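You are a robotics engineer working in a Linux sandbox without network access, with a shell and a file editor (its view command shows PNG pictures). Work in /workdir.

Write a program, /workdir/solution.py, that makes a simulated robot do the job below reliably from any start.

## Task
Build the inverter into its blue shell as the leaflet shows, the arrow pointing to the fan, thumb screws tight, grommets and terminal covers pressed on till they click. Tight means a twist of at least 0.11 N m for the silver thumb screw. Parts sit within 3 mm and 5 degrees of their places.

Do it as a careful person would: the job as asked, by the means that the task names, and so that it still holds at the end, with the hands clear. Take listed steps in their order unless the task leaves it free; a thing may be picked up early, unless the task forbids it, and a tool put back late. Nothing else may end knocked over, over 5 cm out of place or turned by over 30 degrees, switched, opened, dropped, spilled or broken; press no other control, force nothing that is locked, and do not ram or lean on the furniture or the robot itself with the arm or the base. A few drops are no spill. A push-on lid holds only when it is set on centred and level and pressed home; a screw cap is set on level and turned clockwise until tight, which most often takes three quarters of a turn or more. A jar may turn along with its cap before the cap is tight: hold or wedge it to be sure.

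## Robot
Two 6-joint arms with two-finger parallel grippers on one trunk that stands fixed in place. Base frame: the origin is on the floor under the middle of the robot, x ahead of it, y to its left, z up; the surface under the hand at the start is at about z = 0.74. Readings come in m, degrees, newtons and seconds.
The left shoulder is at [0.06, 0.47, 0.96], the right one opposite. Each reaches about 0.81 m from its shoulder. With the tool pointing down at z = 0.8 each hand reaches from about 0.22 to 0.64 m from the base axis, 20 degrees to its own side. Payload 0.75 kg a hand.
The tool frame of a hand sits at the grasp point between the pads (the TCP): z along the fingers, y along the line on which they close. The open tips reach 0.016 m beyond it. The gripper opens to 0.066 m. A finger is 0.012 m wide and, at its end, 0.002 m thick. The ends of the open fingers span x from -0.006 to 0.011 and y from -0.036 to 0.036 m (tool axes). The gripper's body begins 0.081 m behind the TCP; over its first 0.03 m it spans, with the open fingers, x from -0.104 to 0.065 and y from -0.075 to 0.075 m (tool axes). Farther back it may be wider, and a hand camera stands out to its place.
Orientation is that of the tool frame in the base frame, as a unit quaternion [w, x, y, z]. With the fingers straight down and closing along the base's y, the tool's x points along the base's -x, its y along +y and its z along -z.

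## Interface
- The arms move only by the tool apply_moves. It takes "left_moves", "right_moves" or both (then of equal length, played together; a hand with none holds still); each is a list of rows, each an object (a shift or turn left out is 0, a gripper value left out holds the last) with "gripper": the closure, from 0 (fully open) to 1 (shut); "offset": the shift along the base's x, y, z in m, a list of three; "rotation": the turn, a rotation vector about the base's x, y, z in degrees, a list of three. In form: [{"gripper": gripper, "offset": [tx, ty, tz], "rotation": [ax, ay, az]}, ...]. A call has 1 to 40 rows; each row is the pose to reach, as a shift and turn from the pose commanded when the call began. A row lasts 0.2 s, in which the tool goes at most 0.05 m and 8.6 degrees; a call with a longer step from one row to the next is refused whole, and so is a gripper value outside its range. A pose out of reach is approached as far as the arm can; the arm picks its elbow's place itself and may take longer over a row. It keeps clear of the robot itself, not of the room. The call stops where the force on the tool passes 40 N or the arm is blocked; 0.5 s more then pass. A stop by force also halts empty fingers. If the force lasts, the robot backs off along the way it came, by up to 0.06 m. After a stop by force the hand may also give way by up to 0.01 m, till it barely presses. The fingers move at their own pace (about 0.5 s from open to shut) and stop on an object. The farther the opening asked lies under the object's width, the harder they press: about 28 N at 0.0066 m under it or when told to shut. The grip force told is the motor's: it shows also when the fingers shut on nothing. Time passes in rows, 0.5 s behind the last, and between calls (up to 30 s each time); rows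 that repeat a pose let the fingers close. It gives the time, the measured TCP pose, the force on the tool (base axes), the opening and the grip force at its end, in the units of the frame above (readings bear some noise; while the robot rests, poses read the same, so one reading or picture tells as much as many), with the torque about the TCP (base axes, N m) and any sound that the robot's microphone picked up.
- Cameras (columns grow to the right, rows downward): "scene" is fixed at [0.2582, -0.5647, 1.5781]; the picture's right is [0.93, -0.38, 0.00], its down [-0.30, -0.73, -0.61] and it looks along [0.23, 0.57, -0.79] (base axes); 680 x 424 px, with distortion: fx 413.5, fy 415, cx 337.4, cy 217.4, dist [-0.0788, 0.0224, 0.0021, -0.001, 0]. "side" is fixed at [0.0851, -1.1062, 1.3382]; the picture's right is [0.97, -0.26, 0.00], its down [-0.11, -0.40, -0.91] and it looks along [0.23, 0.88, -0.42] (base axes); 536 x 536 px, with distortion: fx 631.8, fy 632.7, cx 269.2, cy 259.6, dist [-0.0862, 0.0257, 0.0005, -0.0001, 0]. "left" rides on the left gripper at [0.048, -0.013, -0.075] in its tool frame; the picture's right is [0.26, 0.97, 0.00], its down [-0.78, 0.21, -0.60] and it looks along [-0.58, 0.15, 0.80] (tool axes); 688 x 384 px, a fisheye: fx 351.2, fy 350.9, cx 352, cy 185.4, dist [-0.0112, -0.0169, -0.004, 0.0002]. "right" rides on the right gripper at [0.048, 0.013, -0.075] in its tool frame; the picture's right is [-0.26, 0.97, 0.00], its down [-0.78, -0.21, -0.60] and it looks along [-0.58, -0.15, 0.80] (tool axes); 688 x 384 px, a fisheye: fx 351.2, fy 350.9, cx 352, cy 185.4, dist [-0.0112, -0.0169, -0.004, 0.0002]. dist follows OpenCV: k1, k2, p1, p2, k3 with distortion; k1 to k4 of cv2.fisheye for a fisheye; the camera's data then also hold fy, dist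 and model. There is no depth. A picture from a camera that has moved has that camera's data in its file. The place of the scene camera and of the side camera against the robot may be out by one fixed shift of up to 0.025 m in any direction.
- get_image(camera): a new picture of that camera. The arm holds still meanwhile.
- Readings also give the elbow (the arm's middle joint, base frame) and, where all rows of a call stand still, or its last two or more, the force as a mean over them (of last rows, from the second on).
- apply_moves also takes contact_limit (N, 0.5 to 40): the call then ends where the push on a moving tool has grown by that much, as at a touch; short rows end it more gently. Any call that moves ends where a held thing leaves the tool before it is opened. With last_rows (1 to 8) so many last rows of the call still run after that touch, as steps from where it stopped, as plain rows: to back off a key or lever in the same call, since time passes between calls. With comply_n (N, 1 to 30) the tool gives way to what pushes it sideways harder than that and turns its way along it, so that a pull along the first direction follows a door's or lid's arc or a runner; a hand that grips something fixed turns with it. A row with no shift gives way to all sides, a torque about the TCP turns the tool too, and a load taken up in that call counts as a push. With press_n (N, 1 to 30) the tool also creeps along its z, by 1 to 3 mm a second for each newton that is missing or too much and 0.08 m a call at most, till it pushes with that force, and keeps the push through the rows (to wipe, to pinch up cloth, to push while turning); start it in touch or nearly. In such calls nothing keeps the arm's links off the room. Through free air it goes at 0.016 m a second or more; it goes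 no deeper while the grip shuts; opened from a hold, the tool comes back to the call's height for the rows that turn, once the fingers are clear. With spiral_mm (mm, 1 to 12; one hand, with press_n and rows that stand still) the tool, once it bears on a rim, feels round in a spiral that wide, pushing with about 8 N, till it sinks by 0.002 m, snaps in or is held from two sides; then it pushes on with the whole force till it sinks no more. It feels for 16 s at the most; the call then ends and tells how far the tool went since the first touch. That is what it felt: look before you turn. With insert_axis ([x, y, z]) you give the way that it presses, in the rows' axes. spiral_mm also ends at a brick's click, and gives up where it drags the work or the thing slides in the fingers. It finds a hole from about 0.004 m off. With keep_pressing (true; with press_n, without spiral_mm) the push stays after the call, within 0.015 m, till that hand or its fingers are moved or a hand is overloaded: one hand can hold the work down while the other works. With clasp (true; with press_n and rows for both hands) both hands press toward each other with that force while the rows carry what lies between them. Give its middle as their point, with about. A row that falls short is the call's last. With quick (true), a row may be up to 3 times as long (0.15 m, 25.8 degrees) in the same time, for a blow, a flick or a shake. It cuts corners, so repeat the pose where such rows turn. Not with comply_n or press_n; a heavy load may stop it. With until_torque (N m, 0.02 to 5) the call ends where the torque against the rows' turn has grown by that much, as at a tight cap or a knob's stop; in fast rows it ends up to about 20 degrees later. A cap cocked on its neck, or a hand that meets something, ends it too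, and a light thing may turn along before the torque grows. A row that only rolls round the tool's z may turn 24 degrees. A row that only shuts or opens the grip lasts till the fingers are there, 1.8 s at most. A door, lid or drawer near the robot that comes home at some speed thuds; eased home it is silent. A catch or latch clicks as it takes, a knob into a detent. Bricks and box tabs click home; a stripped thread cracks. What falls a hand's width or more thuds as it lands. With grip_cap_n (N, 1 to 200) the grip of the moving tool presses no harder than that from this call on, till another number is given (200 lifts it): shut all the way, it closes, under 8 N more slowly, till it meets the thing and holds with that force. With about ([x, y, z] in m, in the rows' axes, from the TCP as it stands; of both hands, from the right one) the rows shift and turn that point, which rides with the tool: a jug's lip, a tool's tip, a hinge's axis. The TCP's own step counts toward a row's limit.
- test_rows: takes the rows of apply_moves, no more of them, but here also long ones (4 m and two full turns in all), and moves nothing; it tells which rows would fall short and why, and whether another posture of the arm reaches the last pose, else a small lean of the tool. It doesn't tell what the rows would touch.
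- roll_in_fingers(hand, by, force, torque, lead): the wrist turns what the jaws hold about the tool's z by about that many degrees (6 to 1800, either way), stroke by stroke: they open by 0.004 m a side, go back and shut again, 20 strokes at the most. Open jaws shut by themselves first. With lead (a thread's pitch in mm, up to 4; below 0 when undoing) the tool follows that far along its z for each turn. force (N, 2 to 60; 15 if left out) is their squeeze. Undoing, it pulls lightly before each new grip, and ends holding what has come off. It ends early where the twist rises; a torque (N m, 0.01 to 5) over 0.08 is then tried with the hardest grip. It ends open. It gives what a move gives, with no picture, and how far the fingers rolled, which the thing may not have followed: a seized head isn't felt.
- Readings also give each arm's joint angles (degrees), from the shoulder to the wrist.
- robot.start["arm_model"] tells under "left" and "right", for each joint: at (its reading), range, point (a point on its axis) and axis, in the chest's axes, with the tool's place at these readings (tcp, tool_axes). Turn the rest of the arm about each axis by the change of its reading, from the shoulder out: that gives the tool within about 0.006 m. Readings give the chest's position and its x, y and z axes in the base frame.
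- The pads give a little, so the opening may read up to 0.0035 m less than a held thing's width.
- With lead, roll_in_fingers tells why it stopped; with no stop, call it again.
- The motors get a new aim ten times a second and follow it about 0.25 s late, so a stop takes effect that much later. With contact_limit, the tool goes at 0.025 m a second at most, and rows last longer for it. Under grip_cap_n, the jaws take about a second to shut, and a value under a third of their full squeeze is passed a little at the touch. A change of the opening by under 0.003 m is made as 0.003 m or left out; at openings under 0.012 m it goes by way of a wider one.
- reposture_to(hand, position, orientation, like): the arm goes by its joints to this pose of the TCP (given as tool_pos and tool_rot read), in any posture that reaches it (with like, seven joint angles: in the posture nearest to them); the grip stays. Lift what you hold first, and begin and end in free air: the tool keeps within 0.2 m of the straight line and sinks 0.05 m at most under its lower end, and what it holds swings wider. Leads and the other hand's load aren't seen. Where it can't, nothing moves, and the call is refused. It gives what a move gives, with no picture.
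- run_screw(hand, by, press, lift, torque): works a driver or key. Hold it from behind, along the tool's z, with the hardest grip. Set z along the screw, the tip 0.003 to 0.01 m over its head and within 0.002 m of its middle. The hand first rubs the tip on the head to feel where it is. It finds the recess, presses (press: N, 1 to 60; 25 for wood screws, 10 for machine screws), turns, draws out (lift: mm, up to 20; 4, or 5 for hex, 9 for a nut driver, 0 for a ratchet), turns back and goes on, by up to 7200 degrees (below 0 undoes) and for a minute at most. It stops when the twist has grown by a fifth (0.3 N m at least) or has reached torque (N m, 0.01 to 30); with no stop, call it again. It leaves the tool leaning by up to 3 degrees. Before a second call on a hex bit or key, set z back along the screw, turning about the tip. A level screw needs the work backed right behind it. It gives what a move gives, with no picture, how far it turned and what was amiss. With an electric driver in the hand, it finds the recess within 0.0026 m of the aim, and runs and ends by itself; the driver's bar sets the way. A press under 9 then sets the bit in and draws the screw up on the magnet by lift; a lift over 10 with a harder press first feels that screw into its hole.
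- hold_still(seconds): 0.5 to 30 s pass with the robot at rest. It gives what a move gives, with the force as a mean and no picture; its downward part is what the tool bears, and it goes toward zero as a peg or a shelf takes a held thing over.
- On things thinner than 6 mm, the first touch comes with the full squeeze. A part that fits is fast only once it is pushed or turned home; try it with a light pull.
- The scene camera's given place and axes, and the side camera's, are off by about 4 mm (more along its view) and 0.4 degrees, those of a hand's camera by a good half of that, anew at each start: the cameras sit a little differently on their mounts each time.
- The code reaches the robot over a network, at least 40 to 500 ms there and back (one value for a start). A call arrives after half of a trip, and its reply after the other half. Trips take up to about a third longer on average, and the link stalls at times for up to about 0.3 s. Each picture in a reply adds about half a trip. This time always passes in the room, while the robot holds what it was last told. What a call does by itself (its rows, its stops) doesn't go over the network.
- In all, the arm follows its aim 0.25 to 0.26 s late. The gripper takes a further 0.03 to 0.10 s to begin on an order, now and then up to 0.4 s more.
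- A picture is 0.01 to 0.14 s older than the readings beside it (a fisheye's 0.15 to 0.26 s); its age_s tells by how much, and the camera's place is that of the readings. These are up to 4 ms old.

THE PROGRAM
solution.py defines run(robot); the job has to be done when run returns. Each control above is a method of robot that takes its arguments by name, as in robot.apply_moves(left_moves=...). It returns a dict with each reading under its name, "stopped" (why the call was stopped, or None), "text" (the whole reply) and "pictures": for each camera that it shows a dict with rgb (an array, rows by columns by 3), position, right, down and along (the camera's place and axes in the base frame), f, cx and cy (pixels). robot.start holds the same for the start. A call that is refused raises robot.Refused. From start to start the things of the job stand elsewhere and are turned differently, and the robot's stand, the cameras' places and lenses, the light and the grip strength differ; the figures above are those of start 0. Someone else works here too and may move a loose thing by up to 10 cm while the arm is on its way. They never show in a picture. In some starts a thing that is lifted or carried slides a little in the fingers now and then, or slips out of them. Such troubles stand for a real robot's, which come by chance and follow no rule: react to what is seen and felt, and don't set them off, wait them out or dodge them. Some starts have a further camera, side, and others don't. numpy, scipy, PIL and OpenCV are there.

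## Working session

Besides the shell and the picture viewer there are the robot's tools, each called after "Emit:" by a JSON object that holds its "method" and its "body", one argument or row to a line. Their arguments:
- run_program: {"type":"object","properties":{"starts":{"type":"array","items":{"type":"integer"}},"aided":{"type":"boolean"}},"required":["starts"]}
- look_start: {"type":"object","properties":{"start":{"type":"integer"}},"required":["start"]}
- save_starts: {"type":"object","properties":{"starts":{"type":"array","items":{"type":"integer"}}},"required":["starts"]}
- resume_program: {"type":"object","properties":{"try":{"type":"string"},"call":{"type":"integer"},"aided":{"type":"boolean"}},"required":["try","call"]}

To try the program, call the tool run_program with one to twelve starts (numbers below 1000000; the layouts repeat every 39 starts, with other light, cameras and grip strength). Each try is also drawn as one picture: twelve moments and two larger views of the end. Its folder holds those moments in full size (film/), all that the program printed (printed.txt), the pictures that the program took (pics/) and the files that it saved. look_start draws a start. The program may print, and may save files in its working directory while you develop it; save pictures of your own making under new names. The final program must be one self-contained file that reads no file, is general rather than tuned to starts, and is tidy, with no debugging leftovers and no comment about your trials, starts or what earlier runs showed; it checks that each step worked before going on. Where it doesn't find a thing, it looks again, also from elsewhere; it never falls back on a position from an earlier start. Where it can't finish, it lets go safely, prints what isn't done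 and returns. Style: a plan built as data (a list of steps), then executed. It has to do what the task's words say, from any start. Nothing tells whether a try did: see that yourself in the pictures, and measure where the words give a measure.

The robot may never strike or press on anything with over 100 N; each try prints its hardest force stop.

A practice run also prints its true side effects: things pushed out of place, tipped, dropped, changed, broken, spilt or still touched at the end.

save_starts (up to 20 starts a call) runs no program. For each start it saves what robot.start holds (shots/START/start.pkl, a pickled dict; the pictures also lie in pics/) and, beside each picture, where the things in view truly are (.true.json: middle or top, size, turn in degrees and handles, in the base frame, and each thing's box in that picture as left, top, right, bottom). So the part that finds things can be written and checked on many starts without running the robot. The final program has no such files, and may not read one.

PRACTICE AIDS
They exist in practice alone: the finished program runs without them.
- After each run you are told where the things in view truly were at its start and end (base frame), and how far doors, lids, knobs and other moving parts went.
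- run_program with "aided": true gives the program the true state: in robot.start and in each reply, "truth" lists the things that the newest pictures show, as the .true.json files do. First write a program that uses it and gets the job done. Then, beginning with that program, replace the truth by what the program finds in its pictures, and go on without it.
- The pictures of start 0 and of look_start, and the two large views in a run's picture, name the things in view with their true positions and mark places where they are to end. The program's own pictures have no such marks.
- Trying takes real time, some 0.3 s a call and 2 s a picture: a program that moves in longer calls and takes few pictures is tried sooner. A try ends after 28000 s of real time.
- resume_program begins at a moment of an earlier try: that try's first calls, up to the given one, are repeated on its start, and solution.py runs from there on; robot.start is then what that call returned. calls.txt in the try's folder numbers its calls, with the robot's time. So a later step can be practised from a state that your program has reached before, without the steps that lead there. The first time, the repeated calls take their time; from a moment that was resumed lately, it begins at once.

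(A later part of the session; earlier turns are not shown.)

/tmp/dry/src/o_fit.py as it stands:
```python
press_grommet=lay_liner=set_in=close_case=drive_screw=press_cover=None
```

Emit:
{"method": "run_program", "body": {
  "starts": [196,198,201,203,206,208,213,215,219,222],
  "aided": true
}}

```text
start 196: the program ran to its end; ended at 684 s after 333 calls; force stops 0; side effects: none; picture: runs/055_start196/film.png
truly, at the start (base frame, m): blue lower shell middle [0.457, 0.06, 0.769], turned -118.0 degrees; pale green insulating liner middle [0.425, 0.345, 0.758], turned -90.0 degrees; tested circuit board middle [0.269, 0.406, 0.764], turned 167.0 degrees; pink thermal pad middle [0.496, 0.344, 0.752], turned -93.0 degrees; blue finned upper shell middle [0.351, -0.376, 0.761], turned -24.0 degrees; black fan end middle [0.47, -0.148, 0.771], turned -180.0 degrees; black outlet end middle [0.47, -0.22, 0.77], turned 0.0 degrees; black rubber grommet middle [0.588, 0.224, 0.749], turned 79.0 degrees; silver thumb screw middle [0.274, 0.265, 0.747], turned 48.0 degrees; black rubber grommet middle [0.31, -0.007, 0.749], turned -132.0 degrees; silver thumb screw middle [0.294, -0.258, 0.747], turned 25.0 degrees; black rubber grommet middle [0.292, -0.186, 0.749], turned -103.0 degrees; silver thumb screw middle [0.31, -0.118, 0.747], turned 16.0 degrees; black rubber grommet middle [0.301, 0.037, 0.749], turned 69.0 degrees; silver thumb screw middle [0.318, 0.244, 0.747], turned -14.0 degrees; black terminal cover middle [0.359, -0.129, 0.749], turned 55.0 degrees
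truly, at the end (base frame, m): blue lower shell middle [0.415, -0.009, 0.769], turned 165.0 degrees; pale green insulating liner middle [0.414, -0.007, 0.745], turned 165.0 degrees; tested circuit board middle [0.269, 0.406, 0.764], turned 167.0 degrees; pink thermal pad middle [0.496, 0.344, 0.752], turned -93.0 degrees; blue finned upper shell middle [0.351, -0.376, 0.761], turned -24.0 degrees; black fan end middle [0.528, -0.039, 0.771], turned 75.0 degrees; black outlet end middle [0.313, 0.02, 0.77], turned -105.0 degrees; black rubber grommet middle [0.588, 0.224, 0.749], turned 79.0 degrees; silver thumb screw middle [0.274, 0.265, 0.747], turned 48.0 degrees; black rubber grommet middle [0.328, 0.147, 0.749], turned -131.0 degrees; silver thumb screw middle [0.294, -0.258, 0.747], turned 25.0 degrees; black rubber grommet middle [0.248, -0.252, 0.748], turned 151.0 degrees; silver thumb screw middle [0.31, -0.118, 0.747], turned 16.0 degrees; black rubber grommet middle [0.249, -0.132, 0.749], turned -71.0 degrees; silver thumb screw middle [0.318, 0.244, 0.747], turned -14.0 degrees; black terminal cover middle [0.359, -0.129, 0.749], turned 55.0 degrees

start 198: the program ran to its end; ended at 492 s after 241 calls; force stops 0; side effects: none; picture: runs/055_start198/film.png
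truly, at the start (base frame, m): blue lower shell middle [0.501, 0.026, 0.769], turned 30.0 degrees; pale green insulating liner middle [0.475, 0.295, 0.758], turned -90.0 degrees; tested circuit board middle [0.325, 0.265, 0.764], turned -176.0 degrees; pink thermal pad middle [0.559, 0.298, 0.758], turned -78.0 degrees; blue finned upper shell middle [0.356, -0.426, 0.761], turned 63.0 degrees; black fan end middle [0.52, -0.198, 0.771], turned -180.0 degrees; black outlet end middle [0.52, -0.27, 0.77], turned 0.0 degrees; black rubber grommet middle [0.323, -0.156, 0.749], turned -159.0 degrees; silver thumb screw middle [0.588, 0.191, 0.747], turned -175.0 degrees; black rubber grommet middle [0.599, 0.237, 0.749], turned -117.0 degrees; silver thumb screw middle [0.328, -0.22, 0.747], turned 125.0 degrees; black rubber grommet middle [0.397, -0.201, 0.749], turned -2.0 degrees; silver thumb screw middle [0.604, -0.15, 0.747], turned 39.0 degrees; black rubber grommet middle [0.516, 0.182, 0.749], turned -179.0 degrees; silver thumb screw middle [0.365, -0.127, 0.747], turned 143.0 degrees; black terminal cover middle [0.67, -0.284, 0.749], turned 90.0 degrees
truly, at the end (base frame, m): blue lower shell middle [0.495, 0.033, 0.769], turned 28.0 degrees; pale green insulating liner middle [0.496, 0.034, 0.747], turned -151.0 degrees; tested circuit board middle [0.325, 0.265, 0.764], turned -176.0 degrees; pink thermal pad middle [0.559, 0.298, 0.758], turned -78.0 degrees; blue finned upper shell middle [0.356, -0.426, 0.761], turned 63.0 degrees; black fan end middle [0.392, -0.022, 0.771], turned -62.0 degrees; black outlet end middle [0.588, 0.084, 0.77], turned 118.0 degrees; black rubber grommet middle [0.323, -0.156, 0.749], turned -159.0 degrees;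 silver thumb screw middle [0.588, 0.191, 0.747], turned -175.0 degrees; black rubber grommet middle [0.599, 0.237, 0.749], turned -117.0 degrees; silver thumb screw middle [0.328, -0.22, 0.747], turned 125.0 degrees; black rubber grommet middle [0.397, -0.201, 0.749], turned -2.0 degrees; silver thumb screw middle [0.604, -0.15, 0.747], turned 39.0 degrees; black rubber grommet middle [0.516, 0.182, 0.749], turned -179.0 degrees; silver thumb screw middle [0.365, -0.127, 0.747], turned 143.0 degrees; black terminal cover middle [0.67, -0.284, 0.749], turned 90.0 degrees

start 201: the program ran to its end; ended at 820 s after 421 calls; force stops 0; side effects: none; picture: runs/055_start201/film.png
truly, at the start (base frame, m): blue lower shell middle [0.44, 0.129, 0.769], turned 87.0 degrees; pale green insulating liner middle [0.475, 0.395, 0.758], turned -90.0 degrees; tested circuit board middle [0.35, 0.469, 0.764], turned 6.0 degrees; pink thermal pad middle [0.555, 0.394, 0.758], turned -90.0 degrees; blue finned upper shell middle [0.311, -0.187, 0.761], turned -88.0 degrees; black fan end middle [0.52, -0.098, 0.771], turned -180.0 degrees; black outlet end middle [0.52, -0.17, 0.77], turned 0.0 degrees; black rubber grommet middle [0.309, 0.35, 0.749], turned 127.0 degrees; silver thumb screw middle [0.276, 0.14, 0.747], turned 21.0 degrees; black rubber grommet middle [0.565, 0.231, 0.749], turned -113.0 degrees; silver thumb screw middle [0.288, 0.103, 0.747], turned -54.0 degrees; black rubber grommet middle [0.651, 0.334, 0.749], turned 121.0 degrees; silver thumb screw middle [0.552, 0.12, 0.747], turned -76.0 degrees; black rubber grommet middle [0.579, 0.028, 0.749], turned 72.0 degrees; silver thumb screw middle [0.434, -0.05, 0.747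], turned -106.0 degrees; black terminal cover middle [0.393, -0.187, 0.749], turned 63.0 degrees
truly, at the end (base frame, m): blue lower shell middle [0.438, 0.065, 0.769], turned -105.0 degrees; pale green insulating liner middle [0.438, 0.065, 0.745], turned 75.0 degrees; tested circuit board middle [0.35, 0.469, 0.764], turned 6.0 degrees; pink thermal pad middle [0.555, 0.394, 0.758], turned -90.0 degrees; blue finned upper shell middle [0.311, -0.187, 0.761], turned -88.0 degrees; black fan end middle [0.467, 0.179, 0.771], turned 166.0 degrees; black outlet end middle [0.412, -0.037, 0.77], turned -15.0 degrees; black rubber grommet middle [0.309, 0.35, 0.749], turned 127.0 degrees; silver thumb screw middle [0.276, 0.14, 0.747], turned 21.0 degrees; black rubber grommet middle [0.565, 0.231, 0.749], turned -113.0 degrees; silver thumb screw middle [0.288, 0.103, 0.747], turned -54.0 degrees; black rubber grommet middle [0.651, 0.334, 0.749], turned 121.0 degrees; silver thumb screw middle [0.261, 0.061, 0.747], turned -149.0 degrees; black rubber grommet middle [0.28, -0.026, 0.749], turned 117.0 degrees; silver thumb screw middle [0.271, 0.015, 0.747], turned 59.0 degrees; black terminal cover middle [0.393, -0.187, 0.749], turned 63.0 degrees

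start 203: the program ran to its end; ended at 658 s after 305 calls; force stops 0; side effects: none; picture: runs/055_start203/film.png
truly, at the start (base frame, m): blue lower shell middle [0.46, 0.02, 0.769], turned -90.0 degrees; pale green insulating liner middle [0.475, 0.295, 0.758], turned -90.0 degrees; tested circuit board middle [0.36, 0.331, 0.764], turned -172.0 degrees; pink thermal pad middle [0.56, 0.295, 0.758], turned -90.0 degrees; blue finned upper shell middle [0.325, -0.26, 0.761], turned -113.0 degrees; black fan end middle [0.52, -0.199, 0.771], turned 180.0 degrees; black outlet end middle [0.52, -0.27, 0.77], turned 0.0 degrees; black rubber grommet middle [0.272, -0.01, 0.749], turned -24.0 degrees; silver thumb screw middle [0.352, -0.08, 0.747], turned -71.0 degrees; black rubber grommet middle [0.454, 0.173, 0.749], turned 124.0 degrees; silver thumb screw middle [0.56, -0.021, 0.747], turned 27.0 degrees; black rubber grommet middle [0.243, 0.244, 0.749], turned 69.0 degrees; silver thumb screw middle [0.448, -0.35, 0.747], turned 26.0 degrees; black rubber grommet middle [0.345, 0.176, 0.749], turned -70.0 degrees; silver thumb screw middle [0.257, 0.167, 0.747], turned -178.0 degrees; black terminal cover middle [0.526, -0.131, 0.749], turned -79.0 degrees
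truly, at the end (base frame, m): blue lower shell middle [0.44, -0.04, 0.769], turned -75.0 degrees; pale green insulating liner middle [0.441, -0.041, 0.745], turned -75.0 degrees; tested circuit board middle [0.36, 0.331, 0.764], turned -172.0 degrees; pink thermal pad middle [0.56, 0.295, 0.758], turned -90.0 degrees; blue finned upper shell middle [0.325, -0.26, 0.761], turned -113.0 degrees; black fan end middle [0.41, 0.073, 0.771], turned -165.0 degrees; black outlet end middle [0.468, -0.142, 0.77], turned 15.0 degrees; black rubber grommet middle [0.272, -0.01, 0.749], turned -24.0 degrees; silver thumb screw middle [0.352, -0.08, 0.747], turned -71.0 degrees; black rubber grommet middle [0.274, -0.046, 0.749], turned 20.0 degrees; silver thumb screw middle [0.588, 0.399, 0.747], turned 65.0 degrees; black rubber grommet middle [0.243, 0.244, 0.749], turned 69.0 degrees; silver thumb screw middle [0.448, -0.35, 0.747], turned 26.0 degrees; black rubber grommet middle [0.345, 0.176, 0.749], turned -70.0 degrees; silver thumb screw middle [0.257, 0.167, 0.747], turned -178.0 degrees; black terminal cover middle [0.274, -0.152, 0.749], turned 27.0 degrees

start 206: the program ran to its end; ended at 728 s after 367 calls; force stops 0; side effects: none; picture: runs/055_start206/film.png
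truly, at the start (base frame, m): blue lower shell middle [0.496, 0.054, 0.769], turned -76.0 degrees; pale green insulating liner middle [0.475, 0.295, 0.758], turned -90.0 degrees; tested circuit board middle [0.322, 0.28, 0.764], turned -88.0 degrees; pink thermal pad middle [0.566, 0.293, 0.758], turned -89.0 degrees; blue finned upper shell middle [0.373, -0.324, 0.761], turned -90.0 degrees; black fan end middle [0.52, -0.199, 0.771], turned 180.0 degrees; black outlet end middle [0.52, -0.27, 0.77], turned 0.0 degrees; black rubber grommet middle [0.367, 0.186, 0.749], turned 41.0 degrees; silver thumb screw middle [0.279, 0.098, 0.747], turned -125.0 degrees; black rubber grommet middle [0.372, 0.116, 0.749], turned 151.0 degrees; silver thumb screw middle [0.283, -0.181, 0.747], turned 67.0 degrees; black rubber grommet middle [0.284, 0.037, 0.749], turned -114.0 degrees; silver thumb screw middle [0.518, -0.124, 0.747], turned 25.0 degrees; black rubber grommet middle [0.248, -0.132, 0.749], turned 131.0 degrees; silver thumb screw middle [0.612, -0.335, 0.747], turned 160.0 degrees; black terminal cover middle [0.458, -0.448, 0.749], turned -27.0 degrees
truly, at the end (base frame, m): blue lower shell middle [0.442, -0.031, 0.769], turned -74.0 degrees; pale green insulating liner middle [0.446, -0.031, 0.747], turned -73.0 degrees; tested circuit board middle [0.322, 0.28, 0.764], turned -88.0 degrees; pink thermal pad middle [0.566, 0.293, 0.758], turned -89.0 degrees; blue finned upper shell middle [0.373, -0.324, 0.761], turned -90.0 degrees; black fan end middle [0.41, 0.081, 0.771], turned -164.0 degrees; black outlet end middle [0.47, -0.133, 0.77], turned 16.0 degrees; black rubber grommet middle [0.367, 0.186, 0.749], turned 41.0 degrees; silver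 thumb screw middle [0.263, 0.072, 0.747], turned -30.0 degrees; black rubber grommet middle [0.27, -0.021, 0.749], turned 151.0 degrees; silver thumb screw middle [0.283, -0.181, 0.747], turned 67.0 degrees; black rubber grommet middle [0.284, 0.037, 0.749], turned -114.0 degrees; silver thumb screw middle [0.33, -0.159, 0.747], turned -149.0 degrees; black rubber grommet middle [0.248, -0.132, 0.749], turned 131.0 degrees; silver thumb screw middle [0.612, -0.335, 0.747], turned 160.0 degrees; black terminal cover middle [0.458, -0.448, 0.749], turned -27.0 degrees

start 208: the program ran to its end; ended at 919 s after 469 calls; force stops 0; side effects: none; picture: runs/055_start208/film.png
truly, at the start (base frame, m): blue lower shell middle [0.555, 0.084, 0.769], turned 4.0 degrees; pale green insulating liner middle [0.525, 0.345, 0.758], turned -90.0 degrees; tested circuit board middle [0.397, 0.397, 0.764], turned 162.0 degrees; pink thermal pad middle [0.611, 0.342, 0.758], turned -83.0 degrees; blue finned upper shell middle [0.452, -0.268, 0.761], turned 97.0 degrees; black fan end middle [0.57, -0.149, 0.771], turned 180.0 degrees; black outlet end middle [0.57, -0.22, 0.77], turned 0.0 degrees; black rubber grommet middle [0.493, 0.218, 0.749], turned -29.0 degrees; silver thumb screw middle [0.379, 0.257, 0.747], turned -47.0 degrees; black rubber grommet middle [0.422, 0.197, 0.749], turned -155.0 degrees; silver thumb screw middle [0.485, -0.07, 0.747], turned 67.0 degrees; black rubber grommet middle [0.405, 0.062, 0.749], turned -117.0 degrees; silver thumb screw middle [0.325, -0.097, 0.747], turned 52.0 degrees; black rubber grommet middle [0.535, 0.223, 0.749], turned -14.0 degrees; silver thumb screw middle [0.43, -0.047, 0.747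], turned 52.0 degrees; black terminal cover middle [0.606, -0.047, 0.749], turned -86.0 degrees
truly, at the end (base frame, m): blue lower shell middle [0.457, 0.002, 0.769], turned 91.0 degrees; pale green insulating liner middle [0.458, 0.001, 0.745], turned 91.0 degrees; tested circuit board middle [0.397, 0.397, 0.764], turned 162.0 degrees; pink thermal pad middle [0.611, 0.342, 0.758], turned -83.0 degrees; blue finned upper shell middle [0.452, -0.268, 0.761], turned 97.0 degrees; black fan end middle [0.459, -0.115, 0.771], turned 1.0 degrees; black outlet end middle [0.455, 0.107, 0.77], turned -179.0 degrees; black rubber grommet middle [0.323, -0.049, 0.749], turned 48.0 degrees; silver thumb screw middle [0.379, 0.257, 0.747], turned -47.0 degrees; black rubber grommet middle [0.322, 0.127, 0.749], turned 160.0 degrees; silver thumb screw middle [0.33, -0.2, 0.747], turned -151.0 degrees; black rubber grommet middle [0.325, 0.075, 0.749], turned -72.0 degrees; silver thumb screw middle [0.325, -0.097, 0.747], turned 52.0 degrees; black rubber grommet middle [0.324, 0.025, 0.749], turned 31.0 degrees; silver thumb screw middle [0.36, -0.367, 0.747], turned 93.0 degrees; black terminal cover middle [0.572, -0.376, 0.749], turned 170.0 degrees

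start 213: the program ran to its end; ended at 565 s after 285 calls; force stops 0; side effects: none; picture: runs/055_start213/film.png
truly, at the start (base frame, m): blue lower shell middle [0.49, 0.008, 0.769], turned -98.0 degrees; pale green insulating liner middle [0.425, 0.245, 0.758], turned -90.0 degrees; tested circuit board middle [0.257, 0.232, 0.764], turned 9.0 degrees; pink thermal pad middle [0.508, 0.246, 0.758], turned -86.0 degrees; blue finned upper shell middle [0.326, -0.417, 0.761], turned 79.0 degrees; black fan end middle [0.47, -0.249, 0.771], turned 180.0 degrees; black outlet end middle [0.47, -0.32, 0.77], turned 0.0 degrees; black rubber grommet middle [0.307, -0.017, 0.749], turned -72.0 degrees; silver thumb screw middle [0.344, -0.217, 0.747], turned -54.0 degrees; black rubber grommet middle [0.335, -0.167, 0.749], turned 46.0 degrees; silver thumb screw middle [0.219, -0.284, 0.747], turned -154.0 degrees; black rubber grommet middle [0.343, 0.197, 0.749], turned -62.0 degrees; silver thumb screw middle [0.254, -0.233, 0.747], turned -65.0 degrees; black rubber grommet middle [0.332, 0.034, 0.749], turned -12.0 degrees; silver thumb screw middle [0.402, -0.384, 0.747], turned 36.0 degrees; black terminal cover middle [0.567, -0.199, 0.749], turned -163.0 degrees
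truly, at the end (base frame, m): blue lower shell middle [0.41, -0.064, 0.769], turned 121.0 degrees; pale green insulating liner middle [0.41, -0.063, 0.745], turned 121.0 degrees; tested circuit board middle [0.257, 0.232, 0.764], turned 9.0 degrees; pink thermal pad middle [0.508, 0.246, 0.758], turned -86.0 degrees; blue finned upper shell middle [0.326, -0.417, 0.761], turned 79.0 degrees; black fan end middle [0.47, -0.164, 0.771], turned 31.0 degrees; black outlet end middle [0.356, 0.027, 0.77], turned -149.0 degrees; black rubber grommet middle [0.221, -0.016, 0.747], turned 91.0 degrees; silver thumb screw middle [0.344, -0.217, 0.747], turned -54.0 degrees; black rubber grommet middle [0.335, -0.167, 0.749], turned 46.0 degrees; silver thumb screw middle [0.219, -0.284, 0.747], turned -154.0 degrees; black rubber grommet middle [0.343, 0.197, 0.749], turned -62.0 degrees; silver thumb screw middle [0.254, -0.233, 0.747], turned -65.0 degrees; black rubber grommet middle [0.223, 0.052, 0.749], turned -102.0 degrees; silver thumb screw middle [0.402, -0.384, 0.747], turned 36.0 degrees; black terminal cover middle [0.567, -0.199, 0.749], turned -163.0 degrees

start 215: the program ran to its end; ended at 1154 s after 468 calls; force stops 0; side effects: none; picture: runs/055_start215/film.png
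truly, at the start (base frame, m): blue lower shell middle [0.41, -0.03, 0.769], turned -90.0 degrees; pale green insulating liner middle [0.425, 0.245, 0.758], turned -90.0 degrees; tested circuit board middle [0.301, 0.22, 0.764], turned -176.0 degrees; pink thermal pad middle [0.507, 0.242, 0.758], turned -92.0 degrees; blue finned upper shell middle [0.317, -0.399, 0.761], turned -94.0 degrees; black fan end middle [0.47, -0.248, 0.771], turned -180.0 degrees; black outlet end middle [0.47, -0.32, 0.77], turned 0.0 degrees; black rubber grommet middle [0.422, -0.185, 0.749], turned -157.0 degrees; silver thumb screw middle [0.349, 0.372, 0.747], turned 5.0 degrees; black rubber grommet middle [0.55, 0.085, 0.749], turned 27.0 degrees; silver thumb screw middle [0.538, -0.022, 0.747], turned -86.0 degrees; black rubber grommet middle [0.224, 0.041, 0.749], turned 45.0 degrees; silver thumb screw middle [0.276, 0.108, 0.747], turned 165.0 degrees; black rubber grommet middle [0.306, -0.013, 0.749], turned 133.0 degrees; silver thumb screw middle [0.378, 0.118, 0.747], turned -100.0 degrees; black terminal cover middle [0.343, -0.232, 0.749], turned -167.0 degrees
truly, at the end (base frame, m): blue lower shell middle [0.443, 0.042, 0.769], turned -146.0 degrees; pale green insulating liner middle [0.443, 0.041, 0.745], turned -146.0 degrees; tested circuit board middle [0.301, 0.22, 0.764], turned -176.0 degrees; pink thermal pad middle [0.507, 0.242, 0.758], turned -92.0 degrees; blue finned upper shell middle [0.317, -0.399, 0.761], turned -94.0 degrees; black fan end middle [0.54, 0.107, 0.771], turned 124.0 degrees; black outlet end middle [0.355, -0.017, 0.77], turned -56.0 degrees; black rubber grommet middle [0.422, -0.185, 0.749], turned -157.0 degrees; silver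 thumb screw middle [0.349, 0.372, 0.747], turned 5.0 degrees; black rubber grommet middle [0.226, -0.002, 0.749], turned -78.0 degrees; silver thumb screw middle [0.572, -0.409, 0.747], turned 179.0 degrees; black rubber grommet middle [0.224, 0.041, 0.749], turned 45.0 degrees; silver thumb screw middle [0.276, 0.108, 0.747], turned 165.0 degrees; black rubber grommet middle [0.325, -0.174, 0.749], turned 119.0 degrees; silver thumb screw middle [0.378, 0.118, 0.747], turned -100.0 degrees; black terminal cover middle [0.343, -0.232, 0.749], turned -167.0 degrees

start 219: the program ran to its end; ended at 472 s after 235 calls; force stops 0; side effects: none; picture: runs/055_start219/film.png
truly, at the start (base frame, m): blue lower shell middle [0.43, 0.047, 0.769], turned -95.0 degrees; pale green insulating liner middle [0.425, 0.345, 0.758], turned -90.0 degrees; tested circuit board middle [0.286, 0.373, 0.764], turned -87.0 degrees; pink thermal pad middle [0.485, 0.345, 0.745], turned -92.0 degrees; blue finned upper shell middle [0.324, -0.28, 0.761], turned 99.0 degrees; black fan end middle [0.47, -0.148, 0.771], turned -180.0 degrees; black outlet end middle [0.47, -0.22, 0.77], turned 0.0 degrees; black rubber grommet middle [0.315, 0.113, 0.749], turned 63.0 degrees; silver thumb screw middle [0.315, -0.013, 0.747], turned -39.0 degrees; black rubber grommet middle [0.55, 0.022, 0.749], turned -72.0 degrees; silver thumb screw middle [0.356, 0.209, 0.747], turned -168.0 degrees; black rubber grommet middle [0.28, 0.248, 0.749], turned 143.0 degrees; silver thumb screw middle [0.371, -0.115, 0.747], turned 148.0 degrees; black rubber grommet middle [0.209, 0.092, 0.749], turned 6.0 degrees; silver thumb screw middle [0.302, 0.285, 0.747],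 turned 155.0 degrees; black terminal cover middle [0.508, -0.314, 0.749], turned -49.0 degrees
truly, at the end (base frame, m): blue lower shell middle [0.413, 0.03, 0.769], turned -59.0 degrees; pale green insulating liner middle [0.414, 0.029, 0.745], turned -59.0 degrees; tested circuit board middle [0.286, 0.373, 0.764], turned -87.0 degrees; pink thermal pad middle [0.485, 0.345, 0.745], turned -92.0 degrees; blue finned upper shell middle [0.324, -0.28, 0.761], turned 99.0 degrees; black fan end middle [0.352, 0.13, 0.771], turned -149.0 degrees; black outlet end middle [0.468, -0.061, 0.77], turned 31.0 degrees; black rubber grommet middle [0.222, -0.047, 0.749], turned -27.0 degrees; silver thumb screw middle [0.315, -0.013, 0.747], turned -39.0 degrees; black rubber grommet middle [0.247, -0.119, 0.749], turned -146.0 degrees; silver thumb screw middle [0.356, 0.209, 0.747], turned -168.0 degrees; black rubber grommet middle [0.28, 0.248, 0.749], turned 143.0 degrees; silver thumb screw middle [0.371, -0.115, 0.747], turned 148.0 degrees; black rubber grommet middle [0.209, 0.092, 0.749], turned 6.0 degrees; silver thumb screw middle [0.302, 0.285, 0.747], turned 155.0 degrees; black terminal cover middle [0.508, -0.314, 0.749], turned -49.0 degrees

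start 222: the program ran to its end; ended at 762 s after 365 calls; force stops 0; side effects: none; picture: runs/055_start222/film.png
truly, at the start (base frame, m): blue lower shell middle [0.388, -0.063, 0.769], turned 91.0 degrees; pale green insulating liner middle [0.425, 0.245, 0.758], turned -90.0 degrees; tested circuit board middle [0.298, 0.236, 0.764], turned -19.0 degrees; pink thermal pad middle [0.49, 0.241, 0.745], turned -88.0 degrees; blue finned upper shell middle [0.343, -0.472, 0.761], turned 93.0 degrees; black fan end middle [0.47, -0.249, 0.771], turned 180.0 degrees; black outlet end middle [0.47, -0.32, 0.77], turned 0.0 degrees; black rubber grommet middle [0.54, -0.044, 0.749], turned 99.0 degrees; silver thumb screw middle [0.323, 0.105, 0.747], turned 103.0 degrees; black rubber grommet middle [0.537, 0.005, 0.749], turned -156.0 degrees; silver thumb screw middle [0.258, -0.213, 0.747], turned -85.0 degrees; black rubber grommet middle [0.218, 0.037, 0.749], turned 100.0 degrees; silver thumb screw middle [0.402, 0.094, 0.747], turned -140.0 degrees; black rubber grommet middle [0.21, -0.059, 0.749], turned -29.0 degrees; silver thumb screw middle [0.354, -0.299, 0.747], turned -62.0 degrees; black terminal cover middle [0.659, -0.304, 0.749], turned 76.0 degrees
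truly, at the end (base frame, m): blue lower shell middle [0.418, -0.008, 0.769], turned 1.0 degrees; pale green insulating liner middle [0.419, -0.008, 0.745], turned -179.0 degrees; tested circuit board middle [0.298, 0.236, 0.764], turned -19.0 degrees; pink thermal pad middle [0.49, 0.241, 0.745], turned -88.0 degrees; blue finned upper shell middle [0.343, -0.472, 0.761], turned 93.0 degrees; black fan end middle [0.498, -0.273, 0.768], turned 136.0 degrees; black outlet end middle [0.524, -0.006, 0.77], turned 91.0 degrees; black rubber grommet middle [0.227, 0.001, 0.749], turned -172.0 degrees; silver thumb screw middle [0.323, 0.105, 0.747], turned 103.0 degrees; black rubber grommet middle [0.473, 0.106, 0.749], turned 160.0 degrees; silver thumb screw middle [0.258, -0.213, 0.747], turned -85.0 degrees; black rubber grommet middle [0.218, 0.037, 0.749], turned 100.0 degrees; silver thumb screw middle [0.402, 0.094, 0.747], turned -140.0 degrees; black rubber grommet middle [0.21, -0.059, 0.749], turned -29.0 degrees; silver thumb screw middle [0.354, -0.299, 0.747], turned -62.0 degrees; black terminal cover middle [0.659, -0.304, 0.749], turned 76.0 degrees
FAILED fan end enough
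```

```bash
cd /workdir && grep -E "MISPLACE|BEFORE|AFTER" runs/055_*/log.txt | cut -c1-260 | head -60; cat exp/drop.py
```

```text
runs/055_start196/log.txt:MISPLACE 0.003
runs/055_start196/log.txt:BEFORE TRUEOFF[1.3 1.8 0.5] y0 t0 true[451.  66. 769.] y-118.0 t0
runs/055_start196/log.txt:AFTER TRUEOFF[0.4 1.4 0.5] y0 t0 true[451.  65. 769.] y-118.0 t0
runs/055_start198/log.txt:MISPLACE 0.004
runs/055_start198/log.txt:BEFORE TRUEOFF[ 0.9 -0.5  2.5] y1 t3 true[495.  33. 769.] y28.0 t0
runs/055_start201/log.txt:MISPLACE -0.003
runs/055_start201/log.txt:MISPLACE 0.003
runs/055_start201/log.txt:BEFORE TRUEOFF[-0.1  1.   0.5] y0 t0 true[445. 129. 769.] y86.0 t0
runs/055_start201/log.txt:AFTER TRUEOFF[-1.  -0.1  0.5] y0 t0 true[445. 129. 769.] y86.0 t0
runs/055_start203/log.txt:MISPLACE -0.003
runs/055_start203/log.txt:BEFORE TRUEOFF[0.  1.  0.5] y0 t0 true[457.  24. 769.] y-90.0 t0
runs/055_start206/log.txt:MISPLACE -0.004
runs/055_start206/log.txt:BEFORE TRUEOFF[-0.2  7.3  2.5] y-1 t4 true[496.  54. 769.] y-76.0 t0
runs/055_start208/log.txt:MISPLACE -0.004
runs/055_start208/log.txt:BEFORE TRUEOFF[-0.3  1.   0.5] y0 t0 true[477. 122. 769.] y73.0 t0
runs/055_start208/log.txt:AFTER TRUEOFF[0.  0.  0.5] y0 t0 true[477. 122. 769.] y73.0 t0
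runs/055_start213/log.txt:MISPLACE -0.003
runs/055_start213/log.txt:BEFORE TRUEOFF[ 1.  -0.   0.5] y0 t0 true[388.   5. 769.] y-89.0 t0
runs/055_start213/log.txt:AFTER TRUEOFF[1.  1.  0.5] y0 t0 true[388.   5. 769.] y-89.0 t0
runs/055_start215/log.txt:MISPLACE -0.004
runs/055_start215/log.txt:BEFORE TRUEOFF[0.  0.  0.5] y0 t0 true[421.  20. 769.] y179.0 t0
runs/055_start215/log.txt:AFTER TRUEOFF[-0.   1.   0.5] y0 t0 true[421.  20. 769.] y179.0 t0
runs/055_start219/log.txt:MISPLACE -0.004
runs/055_start219/log.txt:BEFORE TRUEOFF[-0.1  1.   0.5] y0 t0 true[429.  49. 769.] y-95.0 t0
runs/055_start219/log.txt:AFTER TRUEOFF[0.9 1.1 0.5] y0 t0 true[429.  49. 769.] y-95.0 t0
runs/055_start222/log.txt:MISPLACE 0.004
runs/055_start222/log.txt:BEFORE TRUEOFF[1.  0.  0.5] y0 t0 true[418.  -7. 769.] y0.0 t0
MINE.extend(['grommet','circuit board','thermal pad','upper shell','thumb screw','red cover','black cover']); LIMIT=1500
RNG=[None]; DROPPED=[]
def rng(cell):
    if RNG[0] is None: RNG[0]=np.random.default_rng(int(abs(cell.robot.start['left_tool_pos'][0])*1e4+abs(cell.robot.start['right_tool_pos'][1])*1e5))
    return RNG[0]
@around(None,'lay_liner')
def _(old,b):
    global LINER_LEAN
    d=rng(b.cell).choice([-4,-3,3,4])*MM; keep=LINER_LEAN; LINER_LEAN=shift(y=d)@keep; say('MISPLACE',d)
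    try: old(b)
    finally: LINER_LEAN=keep
PLAN[1].put=lay_liner
@around(None,'wipe')
def _(old,b):
    b.cell.observe(b.arm); say('BEFORE',true_off(b.thing),true_near(b.cell.one(LOWER))); old(b); b.cell.observe(b.arm); say('AFTER',true_off(b.thing),true_near(b.cell.one(LOWER)))
@around(Berth,'approach')
def _(old,self):
    cell,arm,t=self.cell,self.arm,self.thing
    if t.kind in(FAN,OUTLET) and t not in DROPPED:
        DROPPED.append(t); r=rng(cell); tip=r.choice([-14,0,0,14,22]); 
        if r.random()<.25: arm.glide(pose((r.normal()*.01,r.normal()*.01,.025))@arm.tool.pose); tip='rack'
        else:
            P=level_poses(np.arange(.32,.58,.02),np.arange(-.36,.37,.02),range(0,360,30)); c=Floor(cell.scenery([t])+cell.bounds).clearance(t.shape,P)
            P=shift(z=.045)@P[c>min(.05,c.max()-.01)]@turn(X,tip)@inv(t.T); P=P[effort(arm,P)<1]
            if not len(P): return old(self)
            cell.travel(arm,P[r.integers(len(P))])
        arm.grip(60); arm.drop(); arm.draw_back(.04); cell.observe(arm); say('DROPPED',t.name,tip); raise Trouble('dropped')
    old(self)
```

```bash
cd /workdir && cat src/o_fit.py
```

```text
# ---------------------------------------------------------------- building parts in

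LINER_LEAN = shift(y=-0.034) @ turn(X, 6) @ shift(y=0.034)  # leaves room for a finger between the liner and the wall
GRIP_PUSH, POKE_PUSH = 25, 60  # N, as asked for; a part slips in the fingers beyond the first
LID_HOLE = Face(2.6, 0, hole=True)
HEAD = shift(z=0.01) @ turn(X, 180)
STROKE, LAST_STROKE = 280, 100  # degrees
FIRM, TIGHT = 0.05, 0.125  # N m: the rise of the twist that ends a stroke, and what a screw must bear
PITCH = 0.5 * MM


def set_in(berth):
    berth.insert()
    berth.let_go()


def slide_in(berth):
    """There is little room for the fingers to open beside the board."""
    berth.insert()
    berth.let_go(berth.leg.grasp.width + 8)


def check_fit(berth):
    """A part that does not sit right counts as loose again."""
    berth.confirm()
    if not berth.home:
        berth.thing.seat = None
        raise Trouble("the %s does not sit right" % berth.thing.name)


def review(cell, thing):
    """Check once more on a part that lies loose in its seat."""
    thing.loosen(thing.leeway([3, 3, 0], [0, 0, 4]))
    thing.berth.arm = cell.look_at(thing.middle, 0.17, thing).arm
    check_fit(thing.berth)


def wipe(berth):
    """Push the liner to and fro with the shut fingertips, so that neither edge stays up on a ledge."""
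    arm, grasp = berth.arm, berth.leg.grasp.T

    def touch(aside, height):
        return berth.target @ pose((0, aside, height) - apply(grasp, PINCH) * (1, 1, 0)) @ grasp

    arm.glide(touch(0, 0.02), 0, pace=0.012)
    berth.cell.observe(arm, berth.thing)
    arm.glide(touch(0, 0), pace=0.006, free=False)
    path = [arm.reach(touch(aside * MM, 0)) for aside in (0, 2, 4, 6, 7, 4, 1, -2, -5, -7, -5, -4)]
    arm.play(np.array(arm.aims_for(path)) + arm.yielding(-4 * Z, PINCH))
    berth.thing.loosen(berth.thing.play())
    arm.draw_back(0.05)


def lay_liner(berth):
    berth.lean = LINER_LEAN
    berth.approach()
    berth.enter(berth.entry.heights[0])
    berth.arm.glide(berth.goal(0), pace=0.003, free=False)
    berth.rub(1, 2)
    berth.let_go(5)
    wipe(berth)


def check_liner(berth):
    berth.cell.look_at(berth.thing.middle, 0.2, berth.thing)
    berth.confirm()
    berth.thing.watched = False


def lid_offsets(cell):
    """How far the upper shell's holes lie off their posts at two opposite corners, in the case's axes."""
    case, offsets = cell.one(LOWER), []
    for a in (1, -1):
        for b in (a, -a, a):
            post = shift(a * 0.101, b * 0.0375, 0.0609)
            with suppress(Blind):
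                view = cell.look_at((case.pose @ post)[:3, 3], 0.14, cell.one(UPPER))
                fit = fit_shape(view, LID_HOLE, case.pose @ post, doubt([2, 2, 0.01], 0.01), (10, 6, 4, 2, 2))
                if fit.cover > 0.7:
                    expected = apply(inv(fit.T), (case.pose @ post)[:3, 3]) * (1, 1, 0)
                    bore = find_bore(view, fit.T, (case.pose @ post)[:3, 3])
                    offsets.append(-expected - 0.7 * (bore - expected) * (norm(bore - expected) < 1.5 * MM))
                    break
        else:
            raise Trouble("the upper shell's holes are not to be seen")
    return np.array(offsets)


def true_lid(berth):
    """Shift the upper shell until its holes are over the posts. From here on, both shells are measured as one."""
    cell, lid, case = berth.cell, berth.thing, berth.cell.one(LOWER)
    check_fit(berth)
    for allowed in (1.2, 1.4, 1.7, 2.1):
        offsets = lid_offsets(cell)
        off, worst = np.r_[offsets.mean(axis=0), 0, 0, (offsets[0] - offsets[1])[1] / 0.202], np.linalg.norm(offsets, axis=1).max()
        lid.put(case, untwist(off) @ berth.place, doubt([0.3, 0.3, 0.2], [0.3, 0.1, 0.15]))
        if worst < allowed * MM:
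            break
        if worst > 3.3 * MM or allowed == 2.1:
            lid.seat = None
            raise Trouble("the upper shell's holes are off the posts")
        arm, grasp = berth.arm, berth.leg.grasp
        close_in(cell, berth.leg._replace(pick=lid.pose))
        try:
            lid.T = untwist(off) @ berth.place
            arm.settle(case.pose @ shift(z=0.001) @ berth.place, grasped(berth.leg), (0.3, 0.3, 1.0, 1.5, 0.4, 0.2), tries=12)
            arm.relax()
        finally:
            arm.grip(grasp.opening)
            arm.draw_back(0.035)
            lid.put(case, berth.place, lid.play())
    lid.put(case, lid.T, doubt(0, 0))
    case.shape = joined([case, lid])
    for thing in cell.riders(cell.one(BOARD)) + [lid]:
        thing.watched = False


# ---- push fits

@contextmanager
def steadied(berth, T, gap):
    """Have the other hand hold the case if a push from the tool pose T would slide it. Yields how to brace it."""
    cell, helper, case = berth.cell, berth.arm.partner, berth.cell.one(LOWER)
    if not berth.entry.level:
        yield lambda force: None
        return
    if (grasp := steadying(cell, berth.arm, T, gap)[1]) is None:
        raise NoWay("the %s hand cannot hold the case" % helper.side)
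    close_in(cell, Leg(case, helper, grasp, case.pose, None, None))
    try:
        hold = helper.lead(helper.q, 0)
        yield lambda force: helper.play([hold + helper.yielding(0.8 * force * berth.axis - min(force, 10) * Z, PINCH)] * 2)
    finally:
        helper.relax()
        helper.grip(grasp.opening)
        helper.draw_back(0.04)


def press(berth, home, point, most, brace, highest=np.inf):
    """Push a point of the tool towards where it is in the pose `home`, harder and harder, until the part clicks.

    Tells whether it got below the height `highest`; if a light push does not do that, no harder one is tried.
    A part that gets far beyond its place has missed it.
    """
    arm, axis, lowest = berth.arm, berth.axis, -0.011

    def height():
        return axis @ (apply(arm.tool.pose, point) - apply(home, point))

    def push(force, rows):
        aim = arm.lead(arm.reach(pose(height() * axis) @ home), 0) + arm.yielding(-force * axis, point)
        arm.play(aim + arm.tremor(pose(point), 0.5 * MM, rows))

    with suppress(Stopped):
        for force in (8, *range(15, most + 1, 5)):
            brace(force)
            push(force, 4)
            astray = height() < lowest or force > 8 and height() > highest
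            if arm.clicked or arm.partner.clicked or astray or norm(arm.force) > 35:
                break
        for share in (0.5, 0):
            push(share * force, 0)
            brace(share * force)
    berth.clicked = arm.clicked or arm.partner.clicked
    return berth.clicked or lowest < height() < highest


def push_on(berth):
    """Line a part up, and push it on as far as the grip can."""
    berth.approach()
    if not berth.entry.level:
        berth.touch_down()
    berth.arm.clicked = berth.arm.partner.clicked = False
    with steadied(berth, berth.goal(0), berth.opening) as brace:
        for _ in range(2):
            berth.work_in()
            if press(berth, berth.goal(0), berth.lead[:3, 3], GRIP_PUSH, brace, berth.entry.depth + 0.0025):
                berth.release()
                break
            berth.back_out()
        else:
            raise Trouble("the %s does not go in" % berth.thing.name)
    berth.arm.draw_back(0.035)


def poke(berth):
    """Press on a part's end with the shut fingertips."""
    cell, thing = berth.cell, berth.thing
    places, ways = thing.kind.alike(berth.place), thing.kind.pokes
    costs = reach_costs(cell, ways, berth.host.pose @ places)
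    costs[:, 1 - cell.arms.index(berth.arm)] += np.inf if berth.entry.level else 1
    vetted = set()
    while (best := np.unravel_index(costs.argmin(), costs.shape)) not in vetted:
        vetted.add(best)
        at, way = berth.host.pose @ places[best[0]], ways[best[2]]
        costs[best] += crowding(way, at, cell.scenery([thing]), 0.02 * berth.axis)
        if berth.entry.level and np.isfinite(costs[best]):
            costs[best] += steadying(cell, berth.arm, at @ way.T, 0)[0] / 2
    k, side, way = best
    arm, home = cell.arms[side], places[k] @ ways[way].T
    spot = inv(ways[way].T) @ shift(z=thing.kind.shape.high[2])

    def goal(short):
        return pose((berth.off[2] + short) * berth.axis) @ berth.host.pose @ home

    berth.arm, arm.busy = arm, True
    cell.travel(arm, goal(0.012) @ shift(z=-0.02), 0)
    with steadied(berth, goal(0), 0) as brace:
        cell.observe(arm, thing)
        arm.glide(goal(0.006), pace=0.012)
        cell.observe(arm, thing)
        arm.settle(goal(0) @ spot, spot, (1, 1, 1.2, 3, 3, 9), SHORT, tries=5)
        arm.advance(spot, SHORT + MM)
        press(berth, berth.host.pose @ home, spot[:3, 3], POKE_PUSH, brace)
        arm.glide(pose(0.015 * berth.axis) @ arm.tool.pose, pace=0.006, free=False)
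    thing.loosen(doubt([0, 0, 4], 0))
    arm.spoilt += [] if berth.clicked else [goal(0)]
    arm.unload()
    arm.draw_back(0.03)
    arm.grip(30)


def press_home(berth):
    """A part is home once it has clicked, or if three of the hardest pushes have left it in its place."""
    for _ in range(3):
        if not berth.clicked:
            berth.confirm()
            poke(berth)
    if berth.clicked:
        berth.thing.put(berth.host, berth.place, doubt(0.3, [1, 1, 0]))
        berth.cell.observe(berth.arm)
    else:
        berth.confirm()
        if not berth.home:
            raise Trouble("the %s has not clicked" % berth.thing.name)


# ---- screws

def wind(arm, angle):
    """Turn what the fingers hold clockwise, pressing down lightly. Tells whether it grew firm on the way."""
    start = arm.lead(arm.q, 0) + arm.yielding(-2 * Z, PINCH)
    arm.play([start])
    with suppress(Stopped):
        arm.play([start + arm.clockwise * angle] * 3, until_torque=FIRM)
    arm.relax()
    return not arm.aim_known


def bears_twist(arm):
    """Have the wrist try what the fingers hold with the full twist. Tells whether it stood that.

    That leaves the fingers wide open, perhaps with one behind a fin, so the hand rises before they close.
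    """
    arm.read(arm.robot.roll_in_fingers(hand=arm.side, by=120, force=30, torque=TIGHT, lead=PITCH / MM))
    stood = "rose to the torque" in arm.reply["text"]
    arm.lose_aim()
    arm.draw_back(0.025)
    return stood


def take_head(berth, angle):
    """Wind the open hand back for a stroke, centre it on the screw and shut it. Returns how far it may turn."""
    arm = berth.arm
    arm.regain_aim()
    arm.play([np.r_[arm.aim[:5], -arm.chain.sense * angle / 2]] * 2)
    berth.cell.observe(arm)
    if gap_between(arm.tool.pose, twirl(berth, arm.tool.pose))[0] > 0.008:
        arm.glide(twirl(berth, arm.tool.pose) @ shift(z=-0.002), pace=0.006)
    arm.settle(twirl(berth, arm.tool.pose) @ HEAD, HEAD, (0.7, 0.8, 0.8, 1.2, 1.2, 10), tries=6)
    arm.grip(0)
    if not holds(arm, TWIRL):
        raise Trouble("the fingers did not shut on the thumb screw")
    return angle / 2 - arm.chain.sense * arm.q[5]


def twirl(berth, like):
    """The tool's pose on the head of a screw in its post, turned about the vertical like another pose."""
    return pose(berth.thing.pose[:3, 3]) @ turn(Z, heading(like[:3, 0])) @ TWIRL.T


def stand_screw(berth):
    """Put a screw into its post, down to the thread."""
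    berth.approach()
    berth.touch_down()
    berth.work_in()
    berth.let_go()


def tighten(berth):
    """Turn a screw, stroke by stroke, until it feels firm and then bears the full twist."""
    cell, screw, firm = berth.cell, berth.thing, False
    poses = spins(pose(screw.pose[:3, 3]), 6) @ TWIRL.T @ shift(z=-0.035)
    costs = np.array([np.minimum(effort(arm, poses), NEVER) + np.isnan(arm.joints_for_all(poses)[:, 0]) for arm in cell.arms])
    side, k = np.unravel_index(costs.argmin(), costs.shape)
    arm = berth.arm = cell.arms[side]
    over = arm.reach(poses[k])
    cell.travel(arm, arm.pose_at(np.r_[over[:5], -arm.chain.sense * STROKE / 2]), TWIRL.opening)
    for short in (0.014, 0.002):
        view = cell.observe(arm, screw)
        if screw not in view.fits and berth.find_hole(view) is not None:
            screw.lose()
            raise Trouble("the thumb screw is not in its hole")
        arm.glide(twirl(berth, arm.tool.pose) @ shift(z=-short), pace=0.006)
    try:
        for _ in range(18):
            angle = take_head(berth, LAST_STROKE if firm else STROKE)
            if firm and bears_twist(arm):
                return
            firm = not firm and wind(arm, angle)
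            arm.grip(TWIRL.opening)
            screw.T = screw.T @ shift(z=-np.clip(berth.off[2], 0, PITCH * angle / 360))
            screw.loosen(doubt([0.25, 0.25, 0.15], 0))
    finally:
        arm.grip(TWIRL.opening)
        arm.draw_back(0.035)
    raise Trouble("the thumb screw does not get tight")
```

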